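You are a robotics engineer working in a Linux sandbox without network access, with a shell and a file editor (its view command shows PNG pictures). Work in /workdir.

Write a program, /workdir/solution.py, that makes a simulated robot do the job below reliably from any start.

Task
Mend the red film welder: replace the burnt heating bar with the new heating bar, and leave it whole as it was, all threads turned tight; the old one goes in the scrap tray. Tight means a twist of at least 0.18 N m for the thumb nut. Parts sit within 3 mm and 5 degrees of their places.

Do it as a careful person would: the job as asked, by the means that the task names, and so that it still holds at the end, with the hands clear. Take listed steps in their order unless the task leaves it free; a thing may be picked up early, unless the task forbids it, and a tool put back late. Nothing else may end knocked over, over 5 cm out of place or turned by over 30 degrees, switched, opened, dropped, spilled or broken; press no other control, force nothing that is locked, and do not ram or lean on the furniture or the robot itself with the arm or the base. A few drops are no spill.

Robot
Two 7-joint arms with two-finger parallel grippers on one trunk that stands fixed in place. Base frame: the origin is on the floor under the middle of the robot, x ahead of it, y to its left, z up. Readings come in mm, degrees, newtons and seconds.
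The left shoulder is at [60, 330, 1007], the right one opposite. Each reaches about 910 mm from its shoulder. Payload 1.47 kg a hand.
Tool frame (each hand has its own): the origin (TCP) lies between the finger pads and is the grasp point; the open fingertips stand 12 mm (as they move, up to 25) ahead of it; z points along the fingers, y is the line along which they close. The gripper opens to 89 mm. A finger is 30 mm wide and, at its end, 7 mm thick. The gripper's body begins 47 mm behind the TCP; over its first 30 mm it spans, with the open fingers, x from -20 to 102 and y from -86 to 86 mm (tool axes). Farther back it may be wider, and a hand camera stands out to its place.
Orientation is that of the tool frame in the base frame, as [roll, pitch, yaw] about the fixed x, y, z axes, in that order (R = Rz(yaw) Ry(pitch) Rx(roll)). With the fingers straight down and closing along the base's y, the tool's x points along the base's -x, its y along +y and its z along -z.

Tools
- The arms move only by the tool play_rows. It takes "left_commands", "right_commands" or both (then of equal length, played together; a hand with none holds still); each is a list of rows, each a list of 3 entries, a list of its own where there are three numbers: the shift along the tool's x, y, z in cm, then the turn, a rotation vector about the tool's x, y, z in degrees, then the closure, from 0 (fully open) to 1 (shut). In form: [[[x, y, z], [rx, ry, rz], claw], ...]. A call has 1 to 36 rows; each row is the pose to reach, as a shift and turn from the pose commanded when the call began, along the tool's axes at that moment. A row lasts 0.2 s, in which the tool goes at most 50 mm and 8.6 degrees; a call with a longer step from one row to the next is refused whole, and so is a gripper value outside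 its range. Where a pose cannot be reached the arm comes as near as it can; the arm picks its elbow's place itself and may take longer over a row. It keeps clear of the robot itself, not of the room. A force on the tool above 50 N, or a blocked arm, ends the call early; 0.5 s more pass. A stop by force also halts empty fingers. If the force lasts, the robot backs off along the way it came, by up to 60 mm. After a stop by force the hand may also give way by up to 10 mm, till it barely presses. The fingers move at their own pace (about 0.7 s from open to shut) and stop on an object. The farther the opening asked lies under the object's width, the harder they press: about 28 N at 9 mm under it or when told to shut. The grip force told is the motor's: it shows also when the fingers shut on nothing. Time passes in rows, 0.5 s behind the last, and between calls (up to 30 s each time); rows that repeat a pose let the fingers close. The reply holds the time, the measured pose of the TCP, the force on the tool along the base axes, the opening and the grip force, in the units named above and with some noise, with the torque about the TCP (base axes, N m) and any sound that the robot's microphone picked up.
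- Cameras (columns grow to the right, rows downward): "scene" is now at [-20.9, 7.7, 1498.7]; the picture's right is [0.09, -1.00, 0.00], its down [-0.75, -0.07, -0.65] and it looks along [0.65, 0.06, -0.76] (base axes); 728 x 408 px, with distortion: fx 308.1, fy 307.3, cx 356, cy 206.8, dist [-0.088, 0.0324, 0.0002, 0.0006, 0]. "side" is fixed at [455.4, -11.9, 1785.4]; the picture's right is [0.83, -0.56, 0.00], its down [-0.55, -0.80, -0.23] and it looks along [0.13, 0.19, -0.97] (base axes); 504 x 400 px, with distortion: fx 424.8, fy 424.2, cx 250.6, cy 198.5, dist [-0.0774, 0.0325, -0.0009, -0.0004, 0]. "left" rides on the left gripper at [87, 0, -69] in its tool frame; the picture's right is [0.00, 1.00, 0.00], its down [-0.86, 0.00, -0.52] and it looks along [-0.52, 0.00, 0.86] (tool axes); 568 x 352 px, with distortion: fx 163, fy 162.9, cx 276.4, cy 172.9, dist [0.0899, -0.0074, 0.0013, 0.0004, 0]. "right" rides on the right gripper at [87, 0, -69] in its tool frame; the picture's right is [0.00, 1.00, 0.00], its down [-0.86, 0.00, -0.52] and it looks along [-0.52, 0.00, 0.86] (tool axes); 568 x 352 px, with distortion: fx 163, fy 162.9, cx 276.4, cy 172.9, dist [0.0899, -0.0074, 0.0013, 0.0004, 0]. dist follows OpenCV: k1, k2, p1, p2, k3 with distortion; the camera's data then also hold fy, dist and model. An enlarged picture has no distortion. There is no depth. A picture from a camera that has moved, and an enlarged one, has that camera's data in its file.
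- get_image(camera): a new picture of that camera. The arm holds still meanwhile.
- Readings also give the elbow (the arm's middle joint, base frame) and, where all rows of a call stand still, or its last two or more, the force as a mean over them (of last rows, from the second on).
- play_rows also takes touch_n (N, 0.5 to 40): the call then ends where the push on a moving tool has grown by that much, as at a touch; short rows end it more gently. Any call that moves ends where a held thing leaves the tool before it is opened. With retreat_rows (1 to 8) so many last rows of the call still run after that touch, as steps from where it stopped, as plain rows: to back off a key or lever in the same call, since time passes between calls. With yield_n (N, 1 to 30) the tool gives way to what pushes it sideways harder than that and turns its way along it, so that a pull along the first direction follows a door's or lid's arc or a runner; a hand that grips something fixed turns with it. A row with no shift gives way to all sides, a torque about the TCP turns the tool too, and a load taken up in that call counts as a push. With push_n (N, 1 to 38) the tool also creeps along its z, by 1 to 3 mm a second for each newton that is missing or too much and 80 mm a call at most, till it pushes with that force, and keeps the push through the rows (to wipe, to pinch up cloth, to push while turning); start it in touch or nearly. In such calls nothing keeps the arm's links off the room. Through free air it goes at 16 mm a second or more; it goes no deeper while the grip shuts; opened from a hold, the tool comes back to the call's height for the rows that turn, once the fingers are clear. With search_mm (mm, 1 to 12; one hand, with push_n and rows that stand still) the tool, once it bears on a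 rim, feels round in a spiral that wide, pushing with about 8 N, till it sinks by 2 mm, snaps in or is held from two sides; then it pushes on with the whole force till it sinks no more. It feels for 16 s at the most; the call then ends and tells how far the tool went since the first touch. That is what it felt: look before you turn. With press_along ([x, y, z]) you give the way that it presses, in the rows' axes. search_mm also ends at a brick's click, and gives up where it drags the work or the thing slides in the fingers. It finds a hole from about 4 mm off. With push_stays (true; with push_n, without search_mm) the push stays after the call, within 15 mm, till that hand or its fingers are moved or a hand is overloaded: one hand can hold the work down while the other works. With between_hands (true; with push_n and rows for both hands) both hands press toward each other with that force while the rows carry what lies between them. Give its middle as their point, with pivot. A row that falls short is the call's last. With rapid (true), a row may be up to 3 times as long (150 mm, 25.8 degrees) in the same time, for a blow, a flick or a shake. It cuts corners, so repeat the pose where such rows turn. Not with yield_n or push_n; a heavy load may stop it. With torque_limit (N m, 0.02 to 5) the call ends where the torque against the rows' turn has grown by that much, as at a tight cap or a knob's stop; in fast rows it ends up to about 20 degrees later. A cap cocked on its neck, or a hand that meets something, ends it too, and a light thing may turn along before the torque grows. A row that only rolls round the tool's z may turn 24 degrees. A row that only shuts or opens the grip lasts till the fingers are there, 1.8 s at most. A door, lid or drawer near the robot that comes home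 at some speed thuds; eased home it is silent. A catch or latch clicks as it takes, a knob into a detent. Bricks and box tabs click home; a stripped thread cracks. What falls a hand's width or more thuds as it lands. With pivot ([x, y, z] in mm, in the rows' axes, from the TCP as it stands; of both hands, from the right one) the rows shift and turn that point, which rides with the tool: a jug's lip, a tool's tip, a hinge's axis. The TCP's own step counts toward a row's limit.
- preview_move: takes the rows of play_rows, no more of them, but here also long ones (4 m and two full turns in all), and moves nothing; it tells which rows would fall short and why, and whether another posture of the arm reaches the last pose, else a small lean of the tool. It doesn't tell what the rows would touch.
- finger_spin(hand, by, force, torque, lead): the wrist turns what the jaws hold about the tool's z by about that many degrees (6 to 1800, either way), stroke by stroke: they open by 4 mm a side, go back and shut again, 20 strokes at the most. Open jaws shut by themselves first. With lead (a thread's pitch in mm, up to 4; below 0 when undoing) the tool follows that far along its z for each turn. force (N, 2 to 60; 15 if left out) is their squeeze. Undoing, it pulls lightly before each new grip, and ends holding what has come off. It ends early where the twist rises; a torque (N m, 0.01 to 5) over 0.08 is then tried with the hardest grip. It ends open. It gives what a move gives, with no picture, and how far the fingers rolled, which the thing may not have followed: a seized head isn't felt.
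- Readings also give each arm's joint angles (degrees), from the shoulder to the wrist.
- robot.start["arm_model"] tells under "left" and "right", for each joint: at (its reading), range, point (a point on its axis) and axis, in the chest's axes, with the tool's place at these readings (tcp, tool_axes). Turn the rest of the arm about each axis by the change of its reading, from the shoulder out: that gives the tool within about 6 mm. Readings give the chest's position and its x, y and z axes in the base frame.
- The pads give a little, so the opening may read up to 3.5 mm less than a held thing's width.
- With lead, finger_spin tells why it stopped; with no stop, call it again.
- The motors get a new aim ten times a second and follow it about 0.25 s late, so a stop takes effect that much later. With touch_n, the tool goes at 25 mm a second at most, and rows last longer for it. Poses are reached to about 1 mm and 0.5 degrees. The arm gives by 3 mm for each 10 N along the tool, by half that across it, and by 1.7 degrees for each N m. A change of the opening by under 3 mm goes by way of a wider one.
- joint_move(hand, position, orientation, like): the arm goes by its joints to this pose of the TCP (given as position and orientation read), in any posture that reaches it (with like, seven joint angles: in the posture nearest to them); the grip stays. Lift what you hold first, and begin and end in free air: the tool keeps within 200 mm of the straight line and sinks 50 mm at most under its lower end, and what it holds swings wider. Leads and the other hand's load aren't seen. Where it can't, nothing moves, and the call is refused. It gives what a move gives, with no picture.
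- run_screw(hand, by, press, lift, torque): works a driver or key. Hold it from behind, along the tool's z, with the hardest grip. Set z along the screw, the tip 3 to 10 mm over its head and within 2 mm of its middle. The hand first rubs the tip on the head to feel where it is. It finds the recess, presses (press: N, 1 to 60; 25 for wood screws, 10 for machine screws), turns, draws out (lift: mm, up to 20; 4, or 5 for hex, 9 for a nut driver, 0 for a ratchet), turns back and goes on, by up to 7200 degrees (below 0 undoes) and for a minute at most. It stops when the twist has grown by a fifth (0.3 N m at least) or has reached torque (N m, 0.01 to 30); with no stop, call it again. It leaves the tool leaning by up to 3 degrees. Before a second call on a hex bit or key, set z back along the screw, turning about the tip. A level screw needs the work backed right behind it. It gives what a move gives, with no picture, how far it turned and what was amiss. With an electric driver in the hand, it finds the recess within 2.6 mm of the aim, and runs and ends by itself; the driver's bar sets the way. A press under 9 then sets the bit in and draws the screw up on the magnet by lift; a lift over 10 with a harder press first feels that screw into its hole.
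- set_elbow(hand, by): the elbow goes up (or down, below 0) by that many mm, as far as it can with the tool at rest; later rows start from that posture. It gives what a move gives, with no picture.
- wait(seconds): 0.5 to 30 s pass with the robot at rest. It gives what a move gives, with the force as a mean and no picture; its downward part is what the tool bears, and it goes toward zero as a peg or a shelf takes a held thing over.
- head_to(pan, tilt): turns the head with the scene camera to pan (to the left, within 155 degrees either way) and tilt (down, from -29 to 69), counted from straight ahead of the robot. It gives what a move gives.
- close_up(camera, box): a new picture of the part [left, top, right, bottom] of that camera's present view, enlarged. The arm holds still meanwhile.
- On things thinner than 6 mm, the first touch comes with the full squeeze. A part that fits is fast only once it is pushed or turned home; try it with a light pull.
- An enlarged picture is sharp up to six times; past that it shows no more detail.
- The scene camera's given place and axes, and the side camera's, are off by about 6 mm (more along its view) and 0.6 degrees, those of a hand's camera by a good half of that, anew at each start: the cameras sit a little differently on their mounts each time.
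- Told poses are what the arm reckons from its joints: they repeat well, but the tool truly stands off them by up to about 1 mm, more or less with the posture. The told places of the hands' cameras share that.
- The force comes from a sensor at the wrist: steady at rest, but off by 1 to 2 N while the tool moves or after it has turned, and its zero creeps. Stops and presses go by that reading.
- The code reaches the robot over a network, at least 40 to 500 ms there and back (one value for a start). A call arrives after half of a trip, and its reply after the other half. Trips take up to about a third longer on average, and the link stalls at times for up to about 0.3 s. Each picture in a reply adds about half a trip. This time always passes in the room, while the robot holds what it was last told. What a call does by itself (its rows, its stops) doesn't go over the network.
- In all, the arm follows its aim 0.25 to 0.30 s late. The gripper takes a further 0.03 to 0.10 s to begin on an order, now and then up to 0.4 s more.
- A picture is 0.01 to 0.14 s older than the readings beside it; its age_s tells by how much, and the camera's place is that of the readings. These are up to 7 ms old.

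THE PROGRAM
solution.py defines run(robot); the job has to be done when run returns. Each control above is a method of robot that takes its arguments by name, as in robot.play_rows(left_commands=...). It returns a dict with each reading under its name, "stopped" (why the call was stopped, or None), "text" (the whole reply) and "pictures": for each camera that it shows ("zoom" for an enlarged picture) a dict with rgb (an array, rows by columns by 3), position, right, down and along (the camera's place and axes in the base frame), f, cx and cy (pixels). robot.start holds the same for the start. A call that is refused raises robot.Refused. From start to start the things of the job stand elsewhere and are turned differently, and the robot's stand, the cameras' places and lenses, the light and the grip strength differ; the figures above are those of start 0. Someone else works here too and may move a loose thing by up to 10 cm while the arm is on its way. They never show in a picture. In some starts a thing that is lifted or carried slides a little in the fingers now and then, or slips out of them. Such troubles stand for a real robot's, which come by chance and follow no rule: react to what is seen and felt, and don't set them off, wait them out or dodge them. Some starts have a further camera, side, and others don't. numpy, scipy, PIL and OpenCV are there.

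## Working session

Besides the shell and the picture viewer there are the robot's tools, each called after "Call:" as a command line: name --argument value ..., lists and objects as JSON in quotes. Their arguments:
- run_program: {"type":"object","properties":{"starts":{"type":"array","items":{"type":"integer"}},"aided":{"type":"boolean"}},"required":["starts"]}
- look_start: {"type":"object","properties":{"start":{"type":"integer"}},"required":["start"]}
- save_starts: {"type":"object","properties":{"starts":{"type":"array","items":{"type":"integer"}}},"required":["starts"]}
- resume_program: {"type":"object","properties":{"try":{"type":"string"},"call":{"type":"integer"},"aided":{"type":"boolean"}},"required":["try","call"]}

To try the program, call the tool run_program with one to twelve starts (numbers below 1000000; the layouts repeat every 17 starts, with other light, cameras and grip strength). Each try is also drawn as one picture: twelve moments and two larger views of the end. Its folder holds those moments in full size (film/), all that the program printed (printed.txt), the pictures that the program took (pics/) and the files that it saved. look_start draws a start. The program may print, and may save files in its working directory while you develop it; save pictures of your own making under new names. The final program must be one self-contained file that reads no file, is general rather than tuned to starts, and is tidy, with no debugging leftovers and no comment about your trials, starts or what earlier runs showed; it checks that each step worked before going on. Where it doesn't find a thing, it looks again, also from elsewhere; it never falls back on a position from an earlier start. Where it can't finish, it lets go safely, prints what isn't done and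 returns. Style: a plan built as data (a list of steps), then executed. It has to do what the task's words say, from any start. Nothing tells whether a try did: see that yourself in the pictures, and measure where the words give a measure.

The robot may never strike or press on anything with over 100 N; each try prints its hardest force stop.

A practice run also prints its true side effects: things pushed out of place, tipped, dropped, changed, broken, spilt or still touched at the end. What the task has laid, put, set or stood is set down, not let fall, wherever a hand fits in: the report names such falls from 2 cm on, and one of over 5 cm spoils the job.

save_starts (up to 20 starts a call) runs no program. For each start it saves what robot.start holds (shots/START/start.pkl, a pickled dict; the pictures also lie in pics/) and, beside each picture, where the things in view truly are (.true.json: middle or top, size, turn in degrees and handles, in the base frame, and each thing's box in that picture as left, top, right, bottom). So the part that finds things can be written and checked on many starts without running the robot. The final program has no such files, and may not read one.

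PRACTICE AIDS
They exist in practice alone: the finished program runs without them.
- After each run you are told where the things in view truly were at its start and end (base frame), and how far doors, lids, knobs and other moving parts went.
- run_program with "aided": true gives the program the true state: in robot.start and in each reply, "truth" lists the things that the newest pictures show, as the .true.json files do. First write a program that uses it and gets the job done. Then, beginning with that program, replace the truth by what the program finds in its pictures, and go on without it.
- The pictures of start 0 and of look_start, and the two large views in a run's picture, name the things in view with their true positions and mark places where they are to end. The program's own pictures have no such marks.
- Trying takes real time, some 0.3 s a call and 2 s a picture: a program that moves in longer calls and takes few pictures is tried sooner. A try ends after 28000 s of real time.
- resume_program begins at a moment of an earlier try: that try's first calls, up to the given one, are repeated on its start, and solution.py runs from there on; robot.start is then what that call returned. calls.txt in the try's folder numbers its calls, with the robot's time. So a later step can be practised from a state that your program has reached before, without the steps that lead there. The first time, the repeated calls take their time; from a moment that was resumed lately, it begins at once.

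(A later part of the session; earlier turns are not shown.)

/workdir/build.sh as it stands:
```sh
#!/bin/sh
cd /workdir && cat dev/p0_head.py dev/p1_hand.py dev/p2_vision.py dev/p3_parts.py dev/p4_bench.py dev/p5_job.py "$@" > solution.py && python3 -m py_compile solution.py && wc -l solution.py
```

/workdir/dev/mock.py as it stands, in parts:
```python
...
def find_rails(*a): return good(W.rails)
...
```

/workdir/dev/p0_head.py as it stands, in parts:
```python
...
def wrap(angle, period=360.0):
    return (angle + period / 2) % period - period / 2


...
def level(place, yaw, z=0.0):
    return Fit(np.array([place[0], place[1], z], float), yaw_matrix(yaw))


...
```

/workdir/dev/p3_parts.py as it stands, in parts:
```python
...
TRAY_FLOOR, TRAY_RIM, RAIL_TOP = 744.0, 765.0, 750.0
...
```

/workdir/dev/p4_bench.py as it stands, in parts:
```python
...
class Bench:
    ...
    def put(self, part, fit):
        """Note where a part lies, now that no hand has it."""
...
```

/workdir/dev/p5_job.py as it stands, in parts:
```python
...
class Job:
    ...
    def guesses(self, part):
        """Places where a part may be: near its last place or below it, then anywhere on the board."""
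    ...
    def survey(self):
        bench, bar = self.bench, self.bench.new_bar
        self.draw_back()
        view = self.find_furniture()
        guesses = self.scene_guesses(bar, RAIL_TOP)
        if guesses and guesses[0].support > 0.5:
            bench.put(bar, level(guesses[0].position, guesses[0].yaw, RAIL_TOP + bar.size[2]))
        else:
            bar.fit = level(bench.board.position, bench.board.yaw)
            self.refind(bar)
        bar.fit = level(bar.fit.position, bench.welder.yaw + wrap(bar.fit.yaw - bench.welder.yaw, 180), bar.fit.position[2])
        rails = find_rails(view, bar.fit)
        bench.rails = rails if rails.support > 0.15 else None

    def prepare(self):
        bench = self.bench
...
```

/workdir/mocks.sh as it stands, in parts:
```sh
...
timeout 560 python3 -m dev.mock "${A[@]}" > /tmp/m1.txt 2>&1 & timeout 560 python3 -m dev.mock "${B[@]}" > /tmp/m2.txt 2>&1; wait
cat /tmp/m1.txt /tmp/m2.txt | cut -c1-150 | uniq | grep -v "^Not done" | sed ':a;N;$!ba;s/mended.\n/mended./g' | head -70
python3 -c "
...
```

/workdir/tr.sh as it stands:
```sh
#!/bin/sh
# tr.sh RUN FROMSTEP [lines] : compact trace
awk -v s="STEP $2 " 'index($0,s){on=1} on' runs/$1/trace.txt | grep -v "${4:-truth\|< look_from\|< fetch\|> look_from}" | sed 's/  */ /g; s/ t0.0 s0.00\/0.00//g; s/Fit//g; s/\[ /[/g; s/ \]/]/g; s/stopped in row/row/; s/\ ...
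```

Call:
run_program --starts '[0,3,5,12]' --aided true

```text
start 0: the program ran to its end; ended at 183 s after 74 calls; force stops 0; side effects: none; picture: runs/023_start0/film.png
truly, at the start (base frame, mm): red film welder middle [615.0, 63.0, 785.0], turned -90.0 degrees; new heating bar middle [691.0, -177.0, 754.0], turned -90.0 degrees; bar cover middle [615.0, 33.0, 796.0], turned -90.0 degrees; thumb nut middle [615.0, 128.0, 807.0], turned -90.0 degrees; thumb nut middle [616.0, -62.0, 807.0], turned -90.0 degrees; burnt heating bar middle [615.0, 33.0, 788.0], turned -90.0 degrees; scrap tray top [556.0, 368.0, 744.0], turned -90.0 degrees; film welder arm middle [615.0, 250.0, 962.0], turned to 112.0 degrees (shut 0.0, open 112.0); scrap tray middle [556.0, 368.0, 752.0], turned -90.0 degrees; welder repair board middle [661.0, 108.0, 740.0], turned -90.0 degrees
truly, at the end (base frame, mm): red film welder middle [615.0, 63.0, 785.0], turned -90.0 degrees; new heating bar middle [520.0, 62.0, 744.0], turned -89.0 degrees; bar cover middle [615.0, 33.0, 796.0], turned -90.0 degrees; thumb nut middle [615.0, 128.0, 807.0], turned -90.0 degrees; thumb nut middle [616.0, -62.0, 807.0], turned -90.0 degrees; burnt heating bar middle [615.0, 33.0, 788.0], turned -90.0 degrees; scrap tray top [556.0, 368.0, 744.0], turned -90.0 degrees; welder repair board middle [661.0, 108.0, 740.0], turned -90.0 degrees; film welder arm middle [615.0, 250.0, 962.0], turned to 112.0 degrees (shut 0.0, open 112.0); scrap tray middle [556.0, 368.0, 752.0], turned -90.0 degrees
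truly, parts that move: film welder arm turns from 0 (shut) to 112 (open) degrees: 112 at the start, 112 to 112 on the way, 112 at the end
step 0 True inv False False
step 1 True inv False False
step 2 True inv False False
                                         ~~~~^^^^^^^
  File "solution.py", line 2501, in step
    ok = job.persist('step %d' % i, f, *a); print('step', i, ok, 'inv', bar.inverted, nut.inverted)
  File "solution.py", line 2263, in persist
    if self.attempt(name, action, *parts):
       ~~~~~~~~~~~~^^^^^^^^^^^^^^^^^^^^^^
  File "solution.py", line 2254, in attempt
    action(*arguments)
    ~~~~~~^^^^^^^^^^^^
  File "solution.py", line 2410, in refind
    say('FOUND', part.name, part.lies, middle(part, part.fit).round(1), 'y%.0f t%.0f' % (part.fit.yaw, part.fit.tilt), 'INV' * part.inverted, 'askew' * part.askew, 'true', t and (t['centre'], t['yaw'], t['tilt']))
                                                                                                                                              ~~~~~~~~^~~~~~~~~~~~
TypeError: can't multiply sequence by non-int of type 'numpy.bool'

t=182

start 3: the program ran to its end; ended at 129 s after 73 calls; force stops 0; side effects: none; picture: runs/023_start3/film.png
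truly, at the start (base frame, mm): red film welder middle [721.0, 186.0, 785.0], turned -79.0 degrees; new heating bar middle [722.0, -192.0, 754.0], turned -89.0 degrees; bar cover middle [727.0, 156.0, 796.0], turned -79.0 degrees; thumb nut middle [710.0, 250.0, 807.0], turned -79.0 degrees; thumb nut middle [744.0, 63.0, 807.0], turned -79.0 degrees; burnt heating bar middle [727.0, 156.0, 788.0], turned -79.0 degrees; scrap tray top [574.0, 349.0, 744.0], turned -89.0 degrees; film welder arm middle [687.0, 371.0, 962.0], turned to 112.0 degrees (shut 0.0, open 112.0); scrap tray middle [574.0, 349.0, 752.0], turned -89.0 degrees
truly, at the end (base frame, mm): red film welder middle [721.0, 186.0, 785.0], turned -79.0 degrees; new heating bar middle [609.0, 50.0, 744.0], turned -88.0 degrees; bar cover middle [727.0, 156.0, 796.0], turned -79.0 degrees; thumb nut middle [710.0, 250.0, 807.0], turned -79.0 degrees; thumb nut middle [744.0, 63.0, 807.0], turned -79.0 degrees; burnt heating bar middle [727.0, 156.0, 788.0], turned -79.0 degrees; scrap tray top [574.0, 349.0, 744.0], turned -89.0 degrees; welder repair board middle [685.0, 92.0, 740.0], turned -89.0 degrees; scrap tray middle [574.0, 349.0, 752.0], turned -89.0 degrees; film welder arm middle [687.0, 371.0, 962.0], turned to 112.0 degrees (shut 0.0, open 112.0); film welder leaflet middle [1004.0, 62.0, 863.0], turned -92.0 degrees
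truly, parts that move: film welder arm turns from 0 (shut) to 112 (open) degrees: 112 at the start, 112 to 112 on the way, 112 at the end
step 0 True inv False False
step 1 True inv False False
step 2 True inv False False
                                         ~~~~^^^^^^^
  File "solution.py", line 2501, in step
    ok = job.persist('step %d' % i, f, *a); print('step', i, ok, 'inv', bar.inverted, nut.inverted)
  File "solution.py", line 2263, in persist
    if self.attempt(name, action, *parts):
       ~~~~~~~~~~~~^^^^^^^^^^^^^^^^^^^^^^
  File "solution.py", line 2254, in attempt
    action(*arguments)
    ~~~~~~^^^^^^^^^^^^
  File "solution.py", line 2410, in refind
    say('FOUND', part.name, part.lies, middle(part, part.fit).round(1), 'y%.0f t%.0f' % (part.fit.yaw, part.fit.tilt), 'INV' * part.inverted, 'askew' * part.askew, 'true', t and (t['centre'], t['yaw'], t['tilt']))
                                                                                                                                              ~~~~~~~~^~~~~~~~~~~~
TypeError: can't multiply sequence by non-int of type 'numpy.bool'

t=129

start 5: the program ran to its end; ended at 161 s after 72 calls; force stops 0; side effects: none; picture: runs/023_start5/film.png
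truly, at the start (base frame, mm): red film welder middle [720.0, 140.0, 785.0], turned -109.0 degrees; new heating bar middle [709.0, -202.0, 754.0], turned -91.0 degrees; bar cover middle [710.0, 111.0, 796.0], turned -109.0 degrees; thumb nut middle [741.0, 201.0, 807.0], turned -109.0 degrees; thumb nut middle [679.0, 22.0, 807.0], turned -109.0 degrees; burnt heating bar middle [710.0, 111.0, 788.0], turned -109.0 degrees; scrap tray top [587.0, 346.0, 744.0], turned -91.0 degrees; film welder arm middle [782.0, 317.0, 962.0], turned to 112.0 degrees (shut 0.0, open 112.0); scrap tray middle [587.0, 346.0, 752.0], turned -91.0 degrees; welder repair board middle [686.0, 83.0, 740.0], turned -91.0 degrees
truly, at the end (base frame, mm): red film welder middle [720.0, 140.0, 785.0], turned -109.0 degrees; new heating bar middle [563.0, 56.0, 744.0], turned -90.0 degrees; bar cover middle [710.0, 111.0, 796.0], turned -109.0 degrees; thumb nut middle [741.0, 201.0, 807.0], turned -109.0 degrees; thumb nut middle [679.0, 22.0, 807.0], turned -109.0 degrees; scrap tray top [587.0, 346.0, 744.0], turned -91.0 degrees; welder repair board middle [686.0, 83.0, 740.0], turned -91.0 degrees; scrap tray middle [587.0, 346.0, 752.0], turned -91.0 degrees; film welder arm middle [782.0, 317.0, 962.0], turned to 112.0 degrees (shut 0.0, open 112.0); film welder leaflet middle [1015.0, 175.0, 863.0], turned -96.0 degrees
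truly, parts that move: film welder arm turns from 0 (shut) to 112 (open) degrees: 112 at the start, 112 to 112 on the way, 112 at the end
step 0 True inv False False
step 1 True inv False False
step 2 True inv False False
                                         ~~~~^^^^^^^
  File "solution.py", line 2501, in step
    ok = job.persist('step %d' % i, f, *a); print('step', i, ok, 'inv', bar.inverted, nut.inverted)
  File "solution.py", line 2263, in persist
    if self.attempt(name, action, *parts):
       ~~~~~~~~~~~~^^^^^^^^^^^^^^^^^^^^^^
  File "solution.py", line 2254, in attempt
    action(*arguments)
    ~~~~~~^^^^^^^^^^^^
  File "solution.py", line 2410, in refind
    say('FOUND', part.name, part.lies, middle(part, part.fit).round(1), 'y%.0f t%.0f' % (part.fit.yaw, part.fit.tilt), 'INV' * part.inverted, 'askew' * part.askew, 'true', t and (t['centre'], t['yaw'], t['tilt']))
                                                                                                                                              ~~~~~~~~^~~~~~~~~~~~
TypeError: can't multiply sequence by non-int of type 'numpy.bool'

t=160

start 12: the program ran to its end; ended at 120 s after 54 calls; force stops 0; side effects: none; picture: runs/023_start12/film.png
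truly, at the start (base frame, mm): red film welder middle [681.0, 67.0, 785.0], turned -87.0 degrees; new heating bar middle [701.0, -273.0, 754.0], turned -92.0 degrees; bar cover middle [682.0, 37.0, 796.0], turned -87.0 degrees; thumb nut middle [677.0, 132.0, 807.0], turned -87.0 degrees; thumb nut middle [688.0, -57.0, 807.0], turned -87.0 degrees; burnt heating bar middle [682.0, 37.0, 788.0], turned -87.0 degrees; scrap tray top [582.0, 275.0, 744.0], turned -92.0 degrees; film welder arm middle [670.0, 255.0, 962.0], turned to 112.0 degrees (shut 0.0, open 112.0); scrap tray middle [582.0, 275.0, 752.0], turned -92.0 degrees; welder repair board middle [679.0, 12.0, 740.0], turned -92.0 degrees
truly, at the end (base frame, mm): red film welder middle [681.0, 67.0, 785.0], turned -87.0 degrees; new heating bar middle [566.0, -8.0, 744.0], turned -92.0 degrees; bar cover middle [682.0, 37.0, 796.0], turned -87.0 degrees; thumb nut middle [677.0, 132.0, 807.0], turned -87.0 degrees; thumb nut middle [688.0, -57.0, 807.0], turned -87.0 degrees; burnt heating bar middle [682.0, 37.0, 788.0], turned -87.0 degrees; scrap tray top [582.0, 275.0, 744.0], turned -92.0 degrees; welder repair board middle [679.0, 12.0, 740.0], turned -92.0 degrees; scrap tray middle [582.0, 275.0, 752.0], turned -92.0 degrees; film welder arm middle [670.0, 255.0, 962.0], turned to 112.0 degrees (shut 0.0, open 112.0)
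truly, parts that move: film welder arm turns from 0 (shut) to 112 (open) degrees: 112 at the start, 112 to 112 on the way, 112 at the end
step 0 True inv False False
step 1 True inv False False
step 2 True inv False False
                                         ~~~~^^^^^^^
  File "solution.py", line 2501, in step
    ok = job.persist('step %d' % i, f, *a); print('step', i, ok, 'inv', bar.inverted, nut.inverted)
  File "solution.py", line 2263, in persist
    if self.attempt(name, action, *parts):
       ~~~~~~~~~~~~^^^^^^^^^^^^^^^^^^^^^^
  File "solution.py", line 2254, in attempt
    action(*arguments)
    ~~~~~~^^^^^^^^^^^^
  File "solution.py", line 2410, in refind
    say('FOUND', part.name, part.lies, middle(part, part.fit).round(1), 'y%.0f t%.0f' % (part.fit.yaw, part.fit.tilt), 'INV' * part.inverted, 'askew' * part.askew, 'true', t and (t['centre'], t['yaw'], t['tilt']))
                                                                                                                                              ~~~~~~~~^~~~~~~~~~~~
TypeError: can't multiply sequence by non-int of type 'numpy.bool'

t=120
```

```bash
cd /workdir && ./py <<'E'
from dev.ed import *
sub(D,"'INV' * part.inverted, 'askew' * part.askew","'INV' * bool(part.inverted), 'askew' * bool(part.askew)")
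E
./tr.sh 023_start12 2 70
```

```text
 39.2 STEP 2 call 27
 39.2 > turn_over [new heating bar]
 39.2 > lay_between_hands [new heating bar]
 39.2 > fetch [new heating bar, .]
 39.2 < plan_fetch [new heating bar, [left, right], options] -> Carry(14 right hold ([0. 0. 17.8] y180.0 t180.0 s0.00/0.00) to ([567.18 -8.17 748.] y-91.8) ) 
 39.2 > pick [right, new heating bar, ([0. 0. 17.8] y180.0 t180.0 s0.00/0.00)]
 39.2 > locate_part [right, new heating bar, [698.18 -280.03 815.8 88.05 0. 0.]]
 39.2 > measure_anew [right, new heating bar, ([698.18 -280.03 758.] y-91.9)]
 39.2 > measure_in_space [right, new heating bar, ([698.18 -280.03 758.] y-91.9)]
 64.8 c28 r n7 [682.8, -342.4, 863.1] [-180.0, -0.1, 4.5] g88.9/0 F [-0.1, -0.1, -0.5]
 66.3 c30 r n3 [632.7, -286.0, 863.1] [-180.0, -0.1, 4.5] g88.9/0 F [0.0, -0.2, -0.2]
 67.9 c32 r n3 [673.0, -222.8, 861.7] [-180.0, 0.0, 4.5] g88.9/0 F [0.1, -0.2, -0.2]
 67.9 #19 search_pose ([701.86 -272.09 757.31] y-91.6 t1.5 s0.94/0.62) cpu 7.6
 67.9 < measure_in_space -> ([701.86 -272.09 757.31] y-91.6 t1.5 s0.94/0.62) cpu 7.7
 67.9 < measure_anew -> True cpu 7.7
 67.9 < locate_part -> True cpu 7.7
 67.9 > take [right, new heating bar, [701.86 -272.09 775.8 88.37 -0. 0.], 34]
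 77.9 c34 r n7 [701.4, -273.1, 816.3] [179.8, 0.1, 88.5] g33.7/0 F [0.0, -0.2, -0.2]
 80.4 c35 r n9 {'touch_n': 6.0} [701.2, -272.9, 775.4] [-179.7, 0.1, 88.4] g33.7/0 F [-0.1, -0.1, -0.1]
 81.7 c36 r n2 [701.0, -273.0, 775.9] [-179.8, 0.1, 88.4] g18.0/28 F [-0.08, -0.03, 0.0]
 81.7 > lift [right, new heating bar, ([0. 0. 17.8] y180.0 t180.0 s0.00/0.00)]
 84.0 c37 r n8 [701.3, -273.7, 808.0] [-179.8, 0.1, 88.4] g18.0/28 F [-0.1, 0.0, -0.7]
 84.9 c38 r n1 [700.9, -273.6, 815.6] [-179.7, 0.1, 88.4] g18.0/28 F [0.1, 0.0, -0.7]
 84.9 < pick -> True cpu 7.8
 84.9 > set_down [right, options]
 89.3 c39 r n15 [566.4, -9.5, 806.9] [-179.7, 0.1, 88.4] g18.0/27 F [0.0, 0.0, -0.6]
 89.3 > measure_held [right]
 89.3 sightings [([566.63 -9.2 788.3] y-91.7 t0.7 s0.00/0.00), 0.04]
 89.3 HELD new change [0.8 -0. -1.1] t0.6 err [-0.9 0.6 0.3] tilt 0.7/0
 93.5 c42 r n1 [566.2, -7.8, 797.0] [-179.9, 0.6, 88.4] g18.0/28 F [0.2, -0.2, -0.7]
 93.5 > lower [right, [567.22 -7.11 766.92 88.17 -0.64 0.]]
 95.3 c43 r n6 {'touch_n': 5.0} [566.2, -8.2, 770.9] [-179.9, 0.6, 88.4] g18.0/28 F [-0.1, 0.1, -0.7]
 97.8 c44 r n9 {'touch_n': 3.0} [566.6, -7.5, 767.2] [-179.9, 0.1, 88.5] g18.0/28 F [-0.4, 0.0, 0.3] T [0.12, -0.05, 0.02] STOP row 9 (right hand): the force on the tool changed by as muc 
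 97.8 < lower -> 0.49 
 97.8 > release [right, ([567.21 -7.23 748.] y-91.5)]
 99.1 c45 r n2 [566.6, -7.7, 767.2] [-180.0, 0.6, 88.0] g29.9/0 F [-0.17, 0.0, 0.03]
 100.4 c46 r n3 [565.8, -7.3, 807.5] [-180.0, 0.6, 88.0] g29.9/0 F [-0.2, 0.0, 0.0]
 100.4 STEP 3 call 46
 100.4 > refind [new heating bar]
 102.2 c47 r n5 [536.0, -26.2, 964.5] [179.7, 0.2, 32.1] g88.9/0 F [-0.1, 0.2, -0.1]
 102.2 #20 search_part [., new heating bar, [567.21 -7.23 748.], 200, 750.00] -> [([567.54 -6.86 749.92] y88.5 t0.0 s0.73/1.00), ([567.53 -6.89 750.02] y88.5 t0.0 s0.71/1.00), ([567.87 9.08 
 102.2 #21 search_part [., new heating bar, [567.21 -7.23 748.], 200, 773.00] -> [([571.34 5.48 771.82] y88.5 t0.0 s0.56/1.00), ([424.23 -32.97 773.17] y-113.0 t0.0 s0.54/1.00), ([572.61 39.
 102.2 #22 search_part [., new heating bar, [567.21 -7.23 748.], 200, 798.00] -> [([633.36 -162.86 798.4] y-102.2 t0.0 s0.47/1.00), ([576.48 27.15 798.74] y87.6 t0.0 s0.44/1.00), ([576.86 17
 102.2 > measure_anew [right, new heating bar, ([567.54 -6.86 749.92] y88.5)]
 102.2 > measure_in_space [right, new heating bar, ([567.54 -6.86 749.92] y88.5)]
 116.8 c49 r n3 [581.8, -69.1, 854.6] [179.7, 0.3, 32.2] g88.9/0 F [-0.1, 0.0, 0.0]
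 118.5 c51 r n3 [512.6, -43.1, 854.6] [-180.0, 0.0, 12.5] g88.9/0 F [0.0, -0.2, 0.1]
 120.1 c53 r n3 [517.3, 32.0, 854.8] [180.0, 0.0, 32.2] g88.9/0 F [-0.2, 0.0, -0.1]
 120.1 #23 search_pose ([567.25 -6.85 747.62] y88.4 t4.3 s0.93/0.62) cpu 8.3
 120.1 < measure_in_space -> ([567.25 -6.85 747.62] y88.4 t4.3 s0.93/0.62) cpu 8.5
 120.1 < measure_anew -> True cpu 8.5
 120.1 Traceback (most recent call last):
 File "solution.py", line 2490, in run
 _run(Spy(robot))
 ~~~~^^^^^^^^^^^^
 File "solution.py", line 2314, in run
 if not job.persist(name, action, *parts):
 ~~~~~~~~~~~^^^^^^^^^^^^^^^^^^^^^^
 File "solution.py", line 2263, in persist
 if self.attempt(name, action, *parts):
 ~~~~~~~~~~~~^^^^^^^^^^^^^^^^^^^^^^
 File "solution.py", line 2254, in attempt
 action(*arguments)
 ~~~~~~^^^^^^^^^^^^
 File "solution.py", line 2520, in HOOK
 for i, s in list(enumerate(steps))[RESUME['step'] if RESUME else 0:RESUME.get('stop') if RESUME else None]: step(i, *s)
 ~~~~^^^^^^^
 File "solution.py", line 2501, in step
 ok = job.persist('step %d' % i, f, *a); print('step', i, ok, 'inv', bar.inverted, nut.inverted)
 File "solution.py", line 2263, in persist
```

View /workdir/runs/023_start12/film.png

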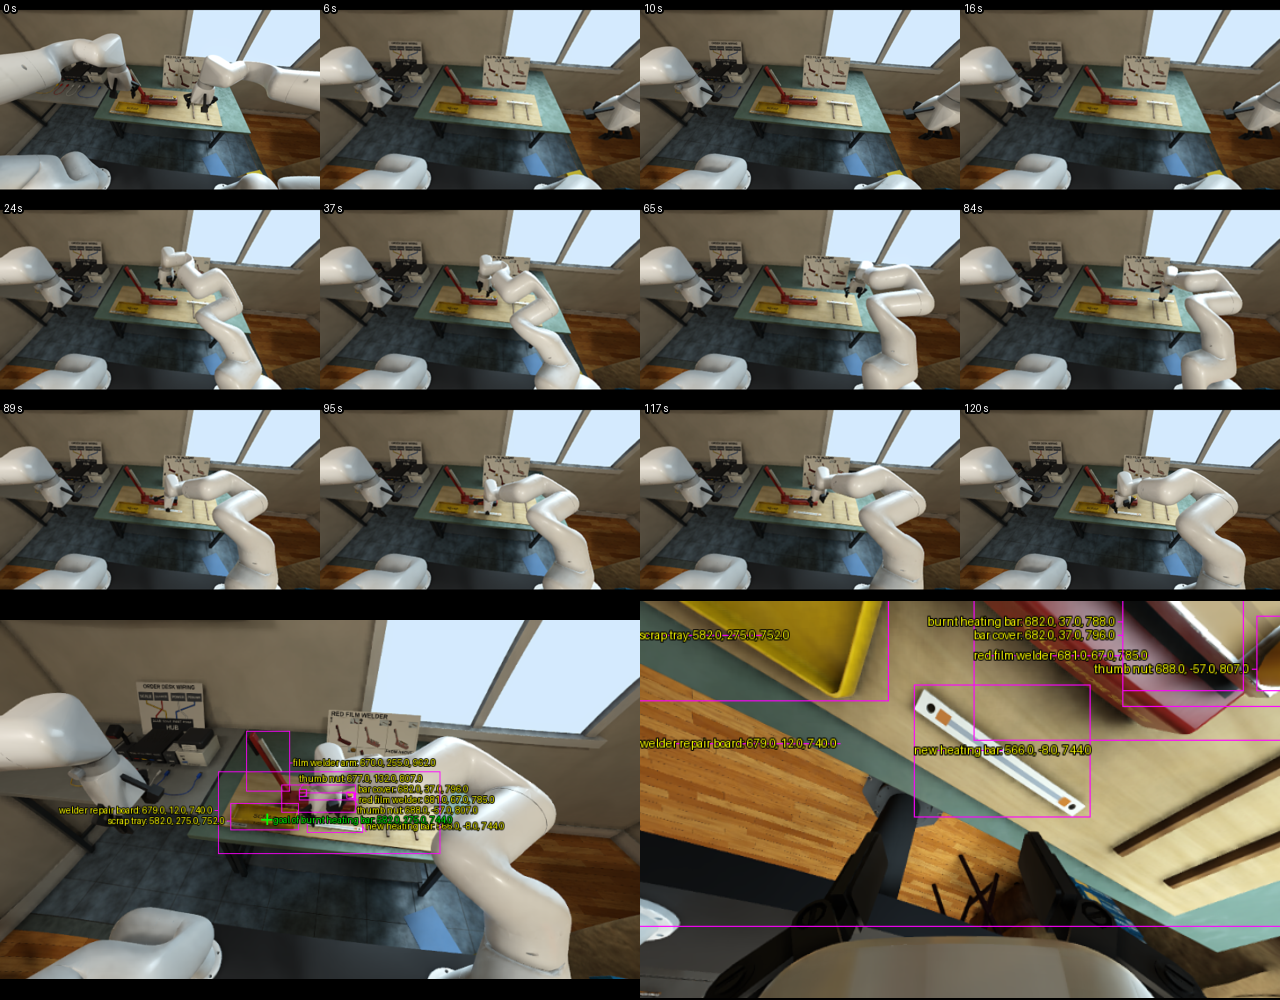

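```bash
cd /workdir && ./py <<'E'
from dev.ed import *
sub(J,"""            bench.put(bar, level(guesses[0].position, guesses[0].yaw, RAIL_TOP + bar.size[2]))
""","""            bar.fit = level(guesses[0].position, guesses[0].yaw, RAIL_TOP + bar.size[2])
""")
sub(J,"""        bar.fit = level(bar.fit.position, bench.welder.yaw + wrap(bar.fit.yaw - bench.welder.yaw, 180), bar.fit.position[2])
        rails = find_rails(view, bar.fit)
        bench.rails = rails if rails.support > 0.15 else None
""","""        rails = find_rails(view, bar.fit)
        bench.rails = rails if rails.support > 0.15 else None
        bench.put(bar, level(bar.fit.position, bench.welder.yaw + wrap(bar.fit.yaw - bench.welder.yaw, 180), bar.fit.position[2]))
""")
E
grep -c pass_on runs/023_*/trace.txt; grep -h "find_rails" runs/02[13]_*/trace.txt runs/017_*/trace.txt | grep -o "s[01]\.[0-9]*/0.00 *)* *$" | tr '\n' ' '; cat /tmp/m3.txt
```

```text
runs/023_start0/trace.txt:0
runs/023_start12/trace.txt:0
runs/023_start3/trace.txt:0
runs/023_start5/trace.txt:0
s0.62/0.00)  s0.56/0.00)  s0.62/0.00)  s0.54/0.00)  s0.60/0.00)  s0.57/0.00)  s0.50/0.00)  s0.51/0.00)  s0.62/0.00)  s0.62/0.00)  s0.60/0.00)  s0.59/0.00)  s0.57/0.00)  s0.72/0.00)  s0.60/0.00)  s0.52/0.00)  s0.63/0.00)  s0.57/0.00)  s0.71/0.00)  s0.63/0.00)  s0.51/0.00)  s0.55/0.00)  s0.53/0.00)  s0.60/0.00)  s0.57/0.00)  s0.52/0.00)  s0.58/0.00)  s0.62/0.00)  
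```

```bash
cd /workdir && ./build.sh dev/p9_debug.py dev/h_flip.py; ps aux | grep mock | head -3
```

```text
2520 solution.py
agent     7114  0.0  0.0   4320  2612 ?        S    14:01   0:00 grep mock
```

Call:
run_program --starts '[0,3,12]' --aided true

```text
start 0: the program ran to its end; ended at 382 s after 156 calls; force stops 0; side effects: cover nut is still touched; picture: runs/024_start0/film.png
truly, at the start (base frame, mm): red film welder middle [615.0, 63.0, 785.0], turned -90.0 degrees; new heating bar middle [691.0, -177.0, 754.0], turned -90.0 degrees; bar cover middle [615.0, 33.0, 796.0], turned -90.0 degrees; thumb nut middle [615.0, 128.0, 807.0], turned -90.0 degrees; thumb nut middle [616.0, -62.0, 807.0], turned -90.0 degrees; burnt heating bar middle [615.0, 33.0, 788.0], turned -90.0 degrees; scrap tray top [556.0, 368.0, 744.0], turned -90.0 degrees; film welder arm middle [615.0, 250.0, 962.0], turned to 112.0 degrees (shut 0.0, open 112.0); scrap tray middle [556.0, 368.0, 752.0], turned -90.0 degrees; welder repair board middle [661.0, 108.0, 740.0], turned -90.0 degrees
truly, at the end (base frame, mm): red film welder middle [615.0, 63.0, 785.0], turned -90.0 degrees; new heating bar middle [521.0, 63.0, 744.0], turned -89.0 degrees; bar cover middle [615.0, 33.0, 796.0], turned -90.0 degrees; thumb nut middle [615.0, 128.0, 807.0], turned -90.0 degrees; thumb nut middle [531.0, -174.0, 880.0], turned -71.0 degrees; burnt heating bar middle [615.0, 33.0, 788.0], turned -90.0 degrees; scrap tray top [556.0, 368.0, 744.0], turned -90.0 degrees; welder repair board middle [661.0, 108.0, 740.0], turned -90.0 degrees; film welder arm middle [615.0, 251.0, 962.0], turned to 112.0 degrees (shut 0.0, open 112.0); scrap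 tray middle [556.0, 368.0, 752.0], turned -90.0 degrees
truly, parts that move: film welder arm turns from 0 (shut) to 112 (open) degrees: 112 at the start, 112 to 112 on the way, 112 at the end
step 0 True inv False False
step 1 True inv False False
step 2 True inv False False
step 3 True inv True False
step 4 True inv False False
step 5 True inv False False
step 6: row 1 steps farther than a row can; nothing moved
step 6: row 1 steps farther than a row can; nothing moved
step 6 False inv False True
set down what is held: row 1 steps farther than a row can; nothing moved
take the hands clear: row 1 steps farther than a row can; nothing moved
 last):
  File "solution.py", line 2490, in run
    _run(Spy(robot))
    ~~~~^^^^^^^^^^^^
  File "solution.py", line 2314, in run
    if not job.persist(name, action, *parts):
           ~~~~~~~~~~~^^^^^^^^^^^^^^^^^^^^^^
  File "solution.py", line 2263, in persist
    if self.attempt(name, action, *parts):
       ~~~~~~~~~~~~^^^^^^^^^^^^^^^^^^^^^^
  File "solution.py", line 2254, in attempt
    action(*arguments)
    ~~~~~~^^^^^^^^^^^^
  File "solution.py", line 2520, in HOOK
    for i, s in list(enumerate(steps))[RESUME['step'] if RESUME else 0:RESUME.get('stop') if RESUME else None]: step(i, *s)
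                                                                                                                ~~~~^^^^^^^
  File "solution.py", line 2502, in step
    if not ok: job.give_up(); raise SystemError('stop')
                              ^^^^^^^^^^^^^^^^^^^^^^^^^
SystemError: stop

t=379

start 3: the program ran to its end; ended at 653 s after 309 calls; force stops 0; side effects: none; picture: runs/024_start3/film.png
truly, at the start (base frame, mm): red film welder middle [721.0, 186.0, 785.0], turned -79.0 degrees; new heating bar middle [722.0, -192.0, 754.0], turned -89.0 degrees; bar cover middle [727.0, 156.0, 796.0], turned -79.0 degrees; thumb nut middle [710.0, 250.0, 807.0], turned -79.0 degrees; thumb nut middle [744.0, 63.0, 807.0], turned -79.0 degrees; burnt heating bar middle [727.0, 156.0, 788.0], turned -79.0 degrees; scrap tray top [574.0, 349.0, 744.0], turned -89.0 degrees; film welder arm middle [687.0, 371.0, 962.0], turned to 112.0 degrees (shut 0.0, open 112.0); scrap tray middle [574.0, 349.0, 752.0], turned -89.0 degrees
truly, at the end (base frame, mm): red film welder middle [722.0, 186.0, 785.0], turned -79.0 degrees; new heating bar middle [609.0, 51.0, 744.0], turned -88.0 degrees; bar cover middle [727.0, 156.0, 796.0], turned -79.0 degrees; thumb nut middle [710.0, 250.0, 807.0], turned -79.0 degrees; thumb nut middle [697.0, -63.0, 747.0], turned 121.0 degrees; burnt heating bar middle [727.0, 156.0, 788.0], turned -79.0 degrees; scrap tray top [574.0, 349.0, 744.0], turned -89.0 degrees; film welder arm middle [687.0, 371.0, 962.0], turned to 112.0 degrees (shut 0.0, open 112.0); scrap tray middle [574.0, 349.0, 752.0], turned -89.0 degrees
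truly, parts that move: film welder arm turns from 0 (shut) to 112 (open) degrees: 112 at the start, 112 to 112 on the way, 112 at the end
step 0 True inv False False
step 1 True inv False False
step 2 True inv False False
step 3 True inv True False
step 4 True inv False False
step 5 True inv False False
step 6: row 1 steps farther than a row can; nothing moved
step 6: the outer thumb nut is not to be seen
step 6 False inv False True
 last):
  File "solution.py", line 2490, in run
    _run(Spy(robot))
    ~~~~^^^^^^^^^^^^
  File "solution.py", line 2314, in run
    if not job.persist(name, action, *parts):
           ~~~~~~~~~~~^^^^^^^^^^^^^^^^^^^^^^
  File "solution.py", line 2263, in persist
    if self.attempt(name, action, *parts):
       ~~~~~~~~~~~~^^^^^^^^^^^^^^^^^^^^^^
  File "solution.py", line 2254, in attempt
    action(*arguments)
    ~~~~~~^^^^^^^^^^^^
  File "solution.py", line 2520, in HOOK
    for i, s in list(enumerate(steps))[RESUME['step'] if RESUME else 0:RESUME.get('stop') if RESUME else None]: step(i, *s)
                                                                                                                ~~~~^^^^^^^
  File "solution.py", line 2502, in step
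    if not ok: job.give_up(); raise SystemError('stop')
                              ^^^^^^^^^^^^^^^^^^^^^^^^^
SystemError: stop

t=653

start 12: the program ran to its end; ended at 117 s after 53 calls; force stops 0; side effects: none; picture: runs/024_start12/film.png
truly, at the start (base frame, mm): red film welder middle [681.0, 67.0, 785.0], turned -87.0 degrees; new heating bar middle [701.0, -273.0, 754.0], turned -92.0 degrees; bar cover middle [682.0, 37.0, 796.0], turned -87.0 degrees; thumb nut middle [677.0, 132.0, 807.0], turned -87.0 degrees; thumb nut middle [688.0, -57.0, 807.0], turned -87.0 degrees; burnt heating bar middle [682.0, 37.0, 788.0], turned -87.0 degrees; scrap tray top [582.0, 275.0, 744.0], turned -92.0 degrees; film welder arm middle [670.0, 255.0, 962.0], turned to 112.0 degrees (shut 0.0, open 112.0); scrap tray middle [582.0, 275.0, 752.0], turned -92.0 degrees; welder repair board middle [679.0, 12.0, 740.0], turned -92.0 degrees
truly, at the end (base frame, mm): red film welder middle [681.0, 67.0, 785.0], turned -87.0 degrees; new heating bar middle [566.0, -9.0, 744.0], turned -91.0 degrees; bar cover middle [682.0, 37.0, 796.0], turned -87.0 degrees; thumb nut middle [677.0, 132.0, 807.0], turned -87.0 degrees; thumb nut middle [688.0, -57.0, 807.0], turned -87.0 degrees; burnt heating bar middle [682.0, 37.0, 788.0], turned -87.0 degrees; scrap tray top [582.0, 275.0, 744.0], turned -92.0 degrees; film welder arm middle [670.0, 255.0, 962.0], turned to 112.0 degrees (shut 0.0, open 112.0)
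truly, parts that move: film welder arm turns from 0 (shut) to 112 (open) degrees: 112 at the start, 112 to 112 on the way, 112 at the end
step 0 True inv False False
step 1 True inv False False
step 2: there is nowhere to set the new heating bar down
step 2: there is nowhere to set the new heating bar down
step 2 False inv True False
 last):
  File "solution.py", line 2490, in run
    _run(Spy(robot))
    ~~~~^^^^^^^^^^^^
  File "solution.py", line 2314, in run
    if not job.persist(name, action, *parts):
           ~~~~~~~~~~~^^^^^^^^^^^^^^^^^^^^^^
  File "solution.py", line 2263, in persist
    if self.attempt(name, action, *parts):
       ~~~~~~~~~~~~^^^^^^^^^^^^^^^^^^^^^^
  File "solution.py", line 2254, in attempt
    action(*arguments)
    ~~~~~~^^^^^^^^^^^^
  File "solution.py", line 2520, in HOOK
    for i, s in list(enumerate(steps))[RESUME['step'] if RESUME else 0:RESUME.get('stop') if RESUME else None]: step(i, *s)
                                                                                                                ~~~~^^^^^^^
  File "solution.py", line 2502, in step
    if not ok: job.give_up(); raise SystemError('stop')
                              ^^^^^^^^^^^^^^^^^^^^^^^^^
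SystemError: stop

t=117
```

```bash
cd /workdir; cat /tmp/m3.txt | cut -c1-130 | sed ':a;N;$!ba;s/mended.\n/mended./g'; ./tr.sh 024_start0 2 200 | grep -A22 "> pass_on" | head -30; echo; ./tr.sh 024_start0 6 80 | grep -v "find\|measure_l\|locate_p" | head -50
```

```text
===== 1 The welder is mended.   t=736 cpu 63 relays 0 cal 2 [('l', 0, 210), ('r', 0, 270)]
===== 3 The welder is mended.   t=922 cpu 54 relays 2 cal 2 [('l', 0, 210), ('l', 20, 140)]
===== 4 The welder is mended.   t=766 cpu 94 relays 2 cal 2 [('r', 0, 185), ('r', 0, 270)]
===== 6 The welder is mended.   t=735 cpu 41 relays 2 cal 2 [('l', 0, 185), ('l', 0, 270)]
===== 7 The welder is mended.   t=906 cpu 68 relays 0 cal 2 [('l', 0, 205), ('l', 20, 130)]
===== 8 The welder is mended.   t=722 cpu 39 relays 2 cal 2 [('l', 0, 195), ('l', 0, 270)]
===== 9 The welder is mended.   t=715 cpu 29 relays 0 cal 1 [('r', 0, 145), ('r', 0, 270)]
===== 10 The welder is mended.   t=1018 cpu 42 relays 2 cal 2 [('l', 0, 225), ('l', 32, 110)]
===== 11 The welder is mended.   t=869 cpu 61 relays 0 cal 2 [('l', 0, 200), ('l', 20, 140)]
===== 13 The welder is mended.   t=690 cpu 56 relays 0 cal 1 [('l', 0, 190), ('l', 0, 270)]
===== 14 The welder is mended.   t=735 cpu 57 relays 0 cal 2 [('l', 0, 215), ('r', 0, 270)]
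===== 15 The welder is mended.   t=882 cpu 29 relays 0 cal 1 [('l', 0, 205), ('l', 8, 130)]
===== 16 The welder is mended.   t=900 cpu 34 relays 0 cal 2 [('l', 0, 205), ('l', 20, 140)]
 112.3 > pass_on [new heating bar, Handover(294 right [525.32 -187.44 880. 25. -0. 90.])]
 117.4 c53 r n21 [526.2, -188.4, 880.1] [-89.8, -0.3, 24.9] g18.2/28 F [-1.7, -0.7, 2.8]
 121.3 c54 l n11 [523.0, -86.0, 879.4] [90.4, -0.4, 25.0] g34.0/0 F [-3.3, 0.6, 0.3]
 124.1 c55 l n9 {'touch_n': 5.0} [544.4, -130.9, 879.9] [90.5, -0.4, 25.1] g34.0/0 F [0.1, 0.0, -0.2]
 125.8 c56 l n2 [544.1, -130.9, 880.8] [90.4, -0.4, 25.1] g18.2/28 F [0.23, 0.08, 0.68]
 125.8 > part_hands []
 127.3 c57 r n2 [526.0, -188.8, 880.2] [-90.0, -0.2, 24.9] g43.2/0 F [-1.72, -0.19, 3.54]
 129.2 c58 r n5 [546.7, -234.2, 879.8] [-90.0, -0.2, 24.9] g43.2/0 F [-1.8, -0.2, 3.7]
 131.7 c59 r n8 [300.8, -481.8, 1060.7] [-179.7, 0.0, 89.9] g43.2/0 F [0.3, -0.3, 0.1]
 131.7 > lay_between_hands [new heating bar]
 131.7 > fetch [new heating bar, .]
 131.7 > set_down [left, options]
 137.6 c60 l n21 [520.5, 43.5, 805.1] [179.9, 0.1, -89.1] g18.2/28 F [1.1, -1.7, -0.9]
 137.6 > measure_held [left]
 137.6 sightings [([520.43 64.91 787.59] y-89.1 t1.5 s0.00/0.00), 0.03]
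 137.6 HELD new change [-0.6 -0. 0.3] t1.5 err [-0.8 -0.6 2.6] tilt 1.5/179
 141.6 c63 l n1 [521.4, 42.6, 795.0] [180.0, 1.4, -88.9] g18.2/28 F [1.2, -1.7, -0.9]
 141.6 > lower [left, [520.62 42.83 764.99 -89.13 -1.49 0.]]
 143.6 c64 l n6 {'touch_n': 5.0} [521.2, 42.1, 769.9] [-179.9, 1.0, -89.0] g18.2/28 F [-0.9, 0.5, 2.7]
 145.3 c65 l n9 {'touch_n': 3.0} [521.1, 42.4, 769.6] [-179.8, 0.8, -89.0] g18.2/28 F [-0.2, 0.6, 1.8] T [-0.21, -0.03, -0.01] STOP row 4 (left hand): the force on the tool changed by as muc
 145.3 < lower -> 4.59 
 145.3 > release [left, ([521.17 63.91 748.] y-89.1)]
 146.8 c66 l n2 [520.6, 42.2, 769.2] [-179.9, 1.3, -89.0] g30.0/0 F [0.15, 0.05, 0.16]
--
 187.1 > pass_on [new heating bar, Handover(316 left [476.8 18.8 930. 25. -0. -90.])]
 193.9 c84 l n21 [476.0, 18.2, 930.8] [89.8, -0.1, 25.2] g18.2/28 F [-1.0, 1.8, 0.3]
 196.6 c85 r n9 [552.6, -49.1, 930.0] [-90.2, 0.1, 25.4] g34.0/0 F [-1.5, -0.2, 3.6]
 199.4 c86 r n9 {'touch_n': 5.0} [531.0, -3.9, 930.2] [-90.2, 0.1, 25.3] g34.0/0 F [0.2, 0.0, -0.1]
 200.9 c87 r n2 [531.2, -4.2, 929.9] [-90.3, 0.0, 25.3] g18.2/28 F [0.11, 0.06, 0.03]
 200.9 > part_hands []

 349.9 STEP 6 call 138
 349.9 < plan_handover [outer thumb nut, [left, right]] -> Handover(294 left [517.69 -147.68 880. 25. 45. -90.]) 
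 349.9 > pick [left, outer thumb nut, ([-0. 0. 20.4] y15.0 t180.0 s0.00/0.00)]
 351.3 c139 l n2 [704.4, 90.8, 814.7] [180.0, -0.1, -14.2] g60.1/0 F [-0.1, 0.5, 0.4]
 351.3 > take [left, outer thumb nut, [705.76 91.55 775.99 -12.97 -0. -0.], 44]
 353.3 c141 l n2 [704.9, 90.9, 815.8] [180.0, -0.1, -13.2] g43.9/0 F [0.0, 0.3, 0.2]
 355.8 c142 l n8 {'touch_n': 6.0} [705.4, 91.1, 776.3] [-180.0, 0.0, -12.7] g43.9/0 F [0.2, 0.1, -0.2]
 357.3 c143 l n2 [705.3, 91.1, 776.4] [-180.0, 0.0, -12.7] g26.7/28 F [-0.05, 0.29, 0.05]
 357.3 > lift [left, outer thumb nut, ([-0. 0. 20.4] y15.0 t180.0 s0.00/0.00)]
 359.8 c144 l n8 [705.5, 90.8, 807.9] [-180.0, 0.0, -12.7] g26.7/27 F [-0.1, 0.1, -0.5]
 361.0 c145 l n1 [706.3, 91.3, 816.0] [-180.0, 0.0, -12.7] g26.7/28 F [0.1, 0.3, -0.5]
 361.0 < pick -> True 
 361.0 > pass_on [outer thumb nut, Handover(294 left [517.69 -147.68 880. 25. 45. -90.])]
 365.1 c146 l n16 [518.6, -148.5, 881.0] [89.7, -44.8, 25.1] g26.7/28 F [-0.6, 1.9, 0.9]
 367.9 c147 r n9 [561.9, -240.4, 880.9] [-90.7, 45.6, 24.3] g43.9/0 F [-2.4, 0.8, 4.5]
 370.8 c148 r n9 {'touch_n': 5.0} [540.4, -195.2, 880.6] [-90.0, 45.3, 24.8] g43.9/0 F [0.5, -0.6, 0.3]
 372.5 c149 r n2 [540.2, -195.6, 880.2] [-90.2, 45.4, 24.7] g27.1/28 F [-0.37, -0.8, 0.31]
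 372.5 > part_hands []
 373.9 c150 l n2 [517.5, -148.5, 880.4] [89.7, -44.8, 25.3] g43.2/0 F [-0.48, 1.55, 1.99]
 375.8 c151 l n5 [496.4, -103.0, 880.6] [89.7, -44.9, 25.3] g43.2/0 F [-0.6, 1.4, 1.4]
 379.0 c152 l n11 [299.0, 478.5, 1061.7] [179.7, 0.1, -89.6] g43.2/0 F [0.7, 0.7, 0.0]
 379.0 > lay_between_hands [outer thumb nut]
 379.0 > fetch [outer thumb nut, .]
 379.0 > set_down [right, options]
 379.0 > recover []
 379.0 < plan_handover [outer thumb nut, [left, right]] -> Handover(294 left [517.69 -147.68 880. 25. 45. -90.]) 
 379.0 > pick [left, outer thumb nut, ([-0. 0. 20.4] y15.0 t180.0 s0.00/0.00)]
 379.0 > measure_anew [left, outer thumb nut, ([705.76 91.55 755.59] y-28.0 t0.0 s1.00/1.00)]
 379.0 > measure_in_space [left, outer thumb nut, ([705.76 91.55 755.59] y-28.0 t0.0 s1.00/1.00)]
 379.0 > recover []
 379.0 > give_up []
 379.0 > put_down_anyhow [right]
 379.0 > set_down [right, options]
 379.0 > clear_hands []
 379.0 Traceback (most recent call last):
 File "solution.py", line 2490, in run
 _run(Spy(robot))
 ~~~~^^^^^^^^^^^^
 File "solution.py", line 2314, in run
 if not job.persist(name, action, *parts):
 ~~~~~~~~~~~^^^^^^^^^^^^^^^^^^^^^^
 File "solution.py", line 2263, in persist
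 if self.attempt(name, action, *parts):
 ~~~~~~~~~~~~^^^^^^^^^^^^^^^^^^^^^^
 File "solution.py", line 2254, in attempt
 action(*arguments)
 ~~~~~~^^^^^^^^^^^^
 File "solution.py", line 2520, in HOOK
 for i, s in list(enumerate(steps))[RESUME['step'] if RESUME else 0:RESUME.get('stop') if RESUME else None]: step(i, *s)
 ~~~~^^^^^^^
```

```bash
cd /workdir && ./tr.sh 024_start12 2 60 | grep -v " c[0-9]* " | cut -c1-170; echo; ./tr.sh 024_start3 6 400 | grep -v "#[0-9]* find\|measure_l\|locate_p" | grep -A30 "> pass_on" | head -45
```

```text
 36.0 STEP 2 call 27
 36.0 > turn_over [new heating bar]
 36.0 < plan_handover [new heating bar, [left, right]] -> Handover(268 right [561.67 -55.11 880. -0. -0. 90.]) cpu 1.1
 36.0 > pick [right, new heating bar, ([-20. 0. 17.8] y180.0 t180.0 s0.00/0.00)]
 36.0 > locate_part [right, new heating bar, [699.31 -260.03 815.8 88.02 0. 0.]]
 59.9 > measure_lying [right, new heating bar, 12]
 59.9 #19 find [([695.33 -374.97 758.] y-92.0), 12] -> ([698.68 -370.4 756.04] y-91.8 t0.0 s0.99/1.00) 
 59.9 #20 find [([701.91 -185.08 758.] y88.0), 12] -> ([704.86 -177.8 757.51] y88.0 t0.0 s1.00/1.00) 
 59.9 sightings [([701.79 -272.7 757.91] y-91.8), 0.05]
 59.9 < measure_lying -> ([701.74 -272.74 757.79] y-91.9 t0.0 s0.94/0.82) 
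 59.9 < locate_part -> True 
 59.9 > take [right, new heating bar, [702.39 -252.76 775.59 88.13 -0. 0.], 34]
 65.5 > lift [right, new heating bar, ([-20. 0. 17.8] y180.0 t180.0 s0.00/0.00)]
 68.8 < pick -> True 
 68.8 > pass_on [new heating bar, Handover(268 right [561.67 -55.11 880. -0. -0. 90.])]
 81.0 > part_hands []
 86.8 > lay_between_hands [new heating bar]
 86.8 > fetch [new heating bar, .]
 86.8 > set_down [left, options]
 92.3 > measure_held [left]
 92.3 sightings [([567.73 -7.21 789.56] y-92.3 t5.1 s0.00/0.00), 0.05]
 92.3 HELD new change [0. -0.9 1.5] t4.9 err [-1.6 0.4 4.6] tilt 5.1/180
 96.3 > lower [left, [569.46 -28.26 763.77 88.73 1.04 4.84]]
 98.4 < lower -> 7.44 
 99.4 ! set_down there is nowhere to set the new heating bar down
 99.4 ! lay_between_hands there is nowhere to set the new heating bar down
 99.4 ! turn_over there is nowhere to set the new heating bar down
 99.4 > recover []
 101.8 > turn_over [new heating bar]
 101.8 > lay_between_hands [new heating bar]
 101.8 > fetch [new heating bar, .]
 101.8 > set_down [left, options]
 101.8 ! set_down there is nowhere to set the new heating bar down
 101.8 ! lay_between_hands there is nowhere to set the new heating bar down
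 101.8 ! turn_over there is nowhere to set the new heating bar down
 101.8 > recover []
 101.8 > give_up []
 101.8 > put_down_anyhow [left]
 101.8 > set_down [left, options]
 101.8 ! set_down there is nowhere to set the new heating bar down
 110.7 > release [left, ([567.54 -8.23 755.36] y-91.8 t0.2 s0.00/0.00)]

 395.1 > pass_on [outer thumb nut, Handover(280 left [552.08 140.5 880. 0. 45. -90.])]
 398.4 c171 l n14 [551.7, 139.8, 880.0] [90.0, -45.0, -0.1] g26.6/28 F [0.3, 0.2, -0.8]
 401.2 c172 r n11 [553.0, 38.1, 879.6] [-90.4, 45.2, -0.4] g43.9/0 F [0.1, 0.5, 0.1]
 403.8 c173 r n9 {'touch_n': 5.0} [552.7, 87.7, 880.2] [-90.3, 45.2, -0.5] g43.9/0 F [0.1, -0.1, -0.1]
 405.2 c174 r n2 [552.6, 88.0, 879.3] [-89.8, 45.1, 0.1] g26.6/28 F [-1.11, -0.38, 0.03]
 405.2 > part_hands []
 406.4 c175 l n2 [551.5, 140.4, 880.1] [90.0, -45.0, 0.1] g43.2/0 F [0.65, 0.56, -0.47]
 408.0 c176 l n5 [551.1, 190.3, 879.5] [90.1, -45.0, 0.1] g43.2/0 F [0.2, -0.1, -0.3]
 410.6 c177 l n10 [298.9, 479.7, 1059.9] [179.9, -0.1, -89.8] g43.2/0 F [0.2, -0.1, 0.1]
 410.6 > lay_between_hands [outer thumb nut]
 410.6 > fetch [outer thumb nut, .]
 410.6 > set_down [right, options]
 413.6 c178 r n14 [553.1, 108.1, 823.8] [-161.6, 9.1, 13.0] g26.6/27 F [0.2, -0.5, -0.6]
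 413.6 > measure_held [right]
 413.6 sightings [([548.95 115.05 804.4] y115.7 t20.5 s0.00/0.00), 0.03]
 413.6 HELD outer change [0.1 -0.4 -4.6] t0.0 err [0.7 -2.2 -1.3] tilt 20.5/159
 415.6 c180 r n3 [553.7, 107.1, 822.9] [-162.4, 8.5, 12.9] g26.6/28 F [0.0, -0.5, -0.2]
 415.6 > lower [right, [551.8 114.44 774.99 16.62 -0. 0.]]
 416.4 c181 r n9 {'touch_n': 5.0} [553.6, 106.4, 822.1] [-162.9, 8.5, 12.8] g26.6/28 F [-0.1, 0.2, 0.1]
 418.4 c182 r n36 {'touch_n': 3.0} [554.5, 104.6, 818.1] [-164.0, 7.6, 12.7] g26.6/28 F [0.2, 0.0, -0.1]
 418.4 > recover []
 419.8 c183 r n6 [556.0, 102.5, 841.9] [-164.0, 7.7, 12.8] g26.6/28 F [0.0, 0.0, 0.0]
 419.8 < plan_handover [outer thumb nut, [left, right]] -> Handover(280 left [552.08 140.5 880. 0. 45. -90.]) 
 419.8 > pick [left, outer thumb nut, ([-0. 0. 20.4] y15.0 t180.0 s0.00/0.00)]
 419.8 > measure_anew [left, outer thumb nut, ([552.03 134.51 754.14] y-28.0 t0.0 s0.91/1.00)]
 419.8 > measure_in_space [left, outer thumb nut, ([552.03 134.51 754.14] y-28.0 t0.0 s0.91/1.00)]
 425.3 c184 r n23 [295.8, -478.7, 1059.0] [179.7, 0.1, 89.5] g26.6/28 F [0.2, 0.1, -0.6]
 428.5 c185 l n9 [510.2, 86.4, 858.9] [179.9, 0.1, -21.8] g88.9/0 F [0.2, 0.1, 0.0]
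 430.6 c187 l n3 [473.0, 165.0, 858.9] [179.9, 0.1, -21.8] g88.9/0 F [-0.1, -0.1, 0.1]
 431.9 c189 l n3 [555.7, 197.6, 858.6] [-180.0, 0.0, -21.5] g88.9/0 F [0.0, 0.2, 0.2]
 431.9 #38 search_pose none s0.00/ cpu 4.1
```

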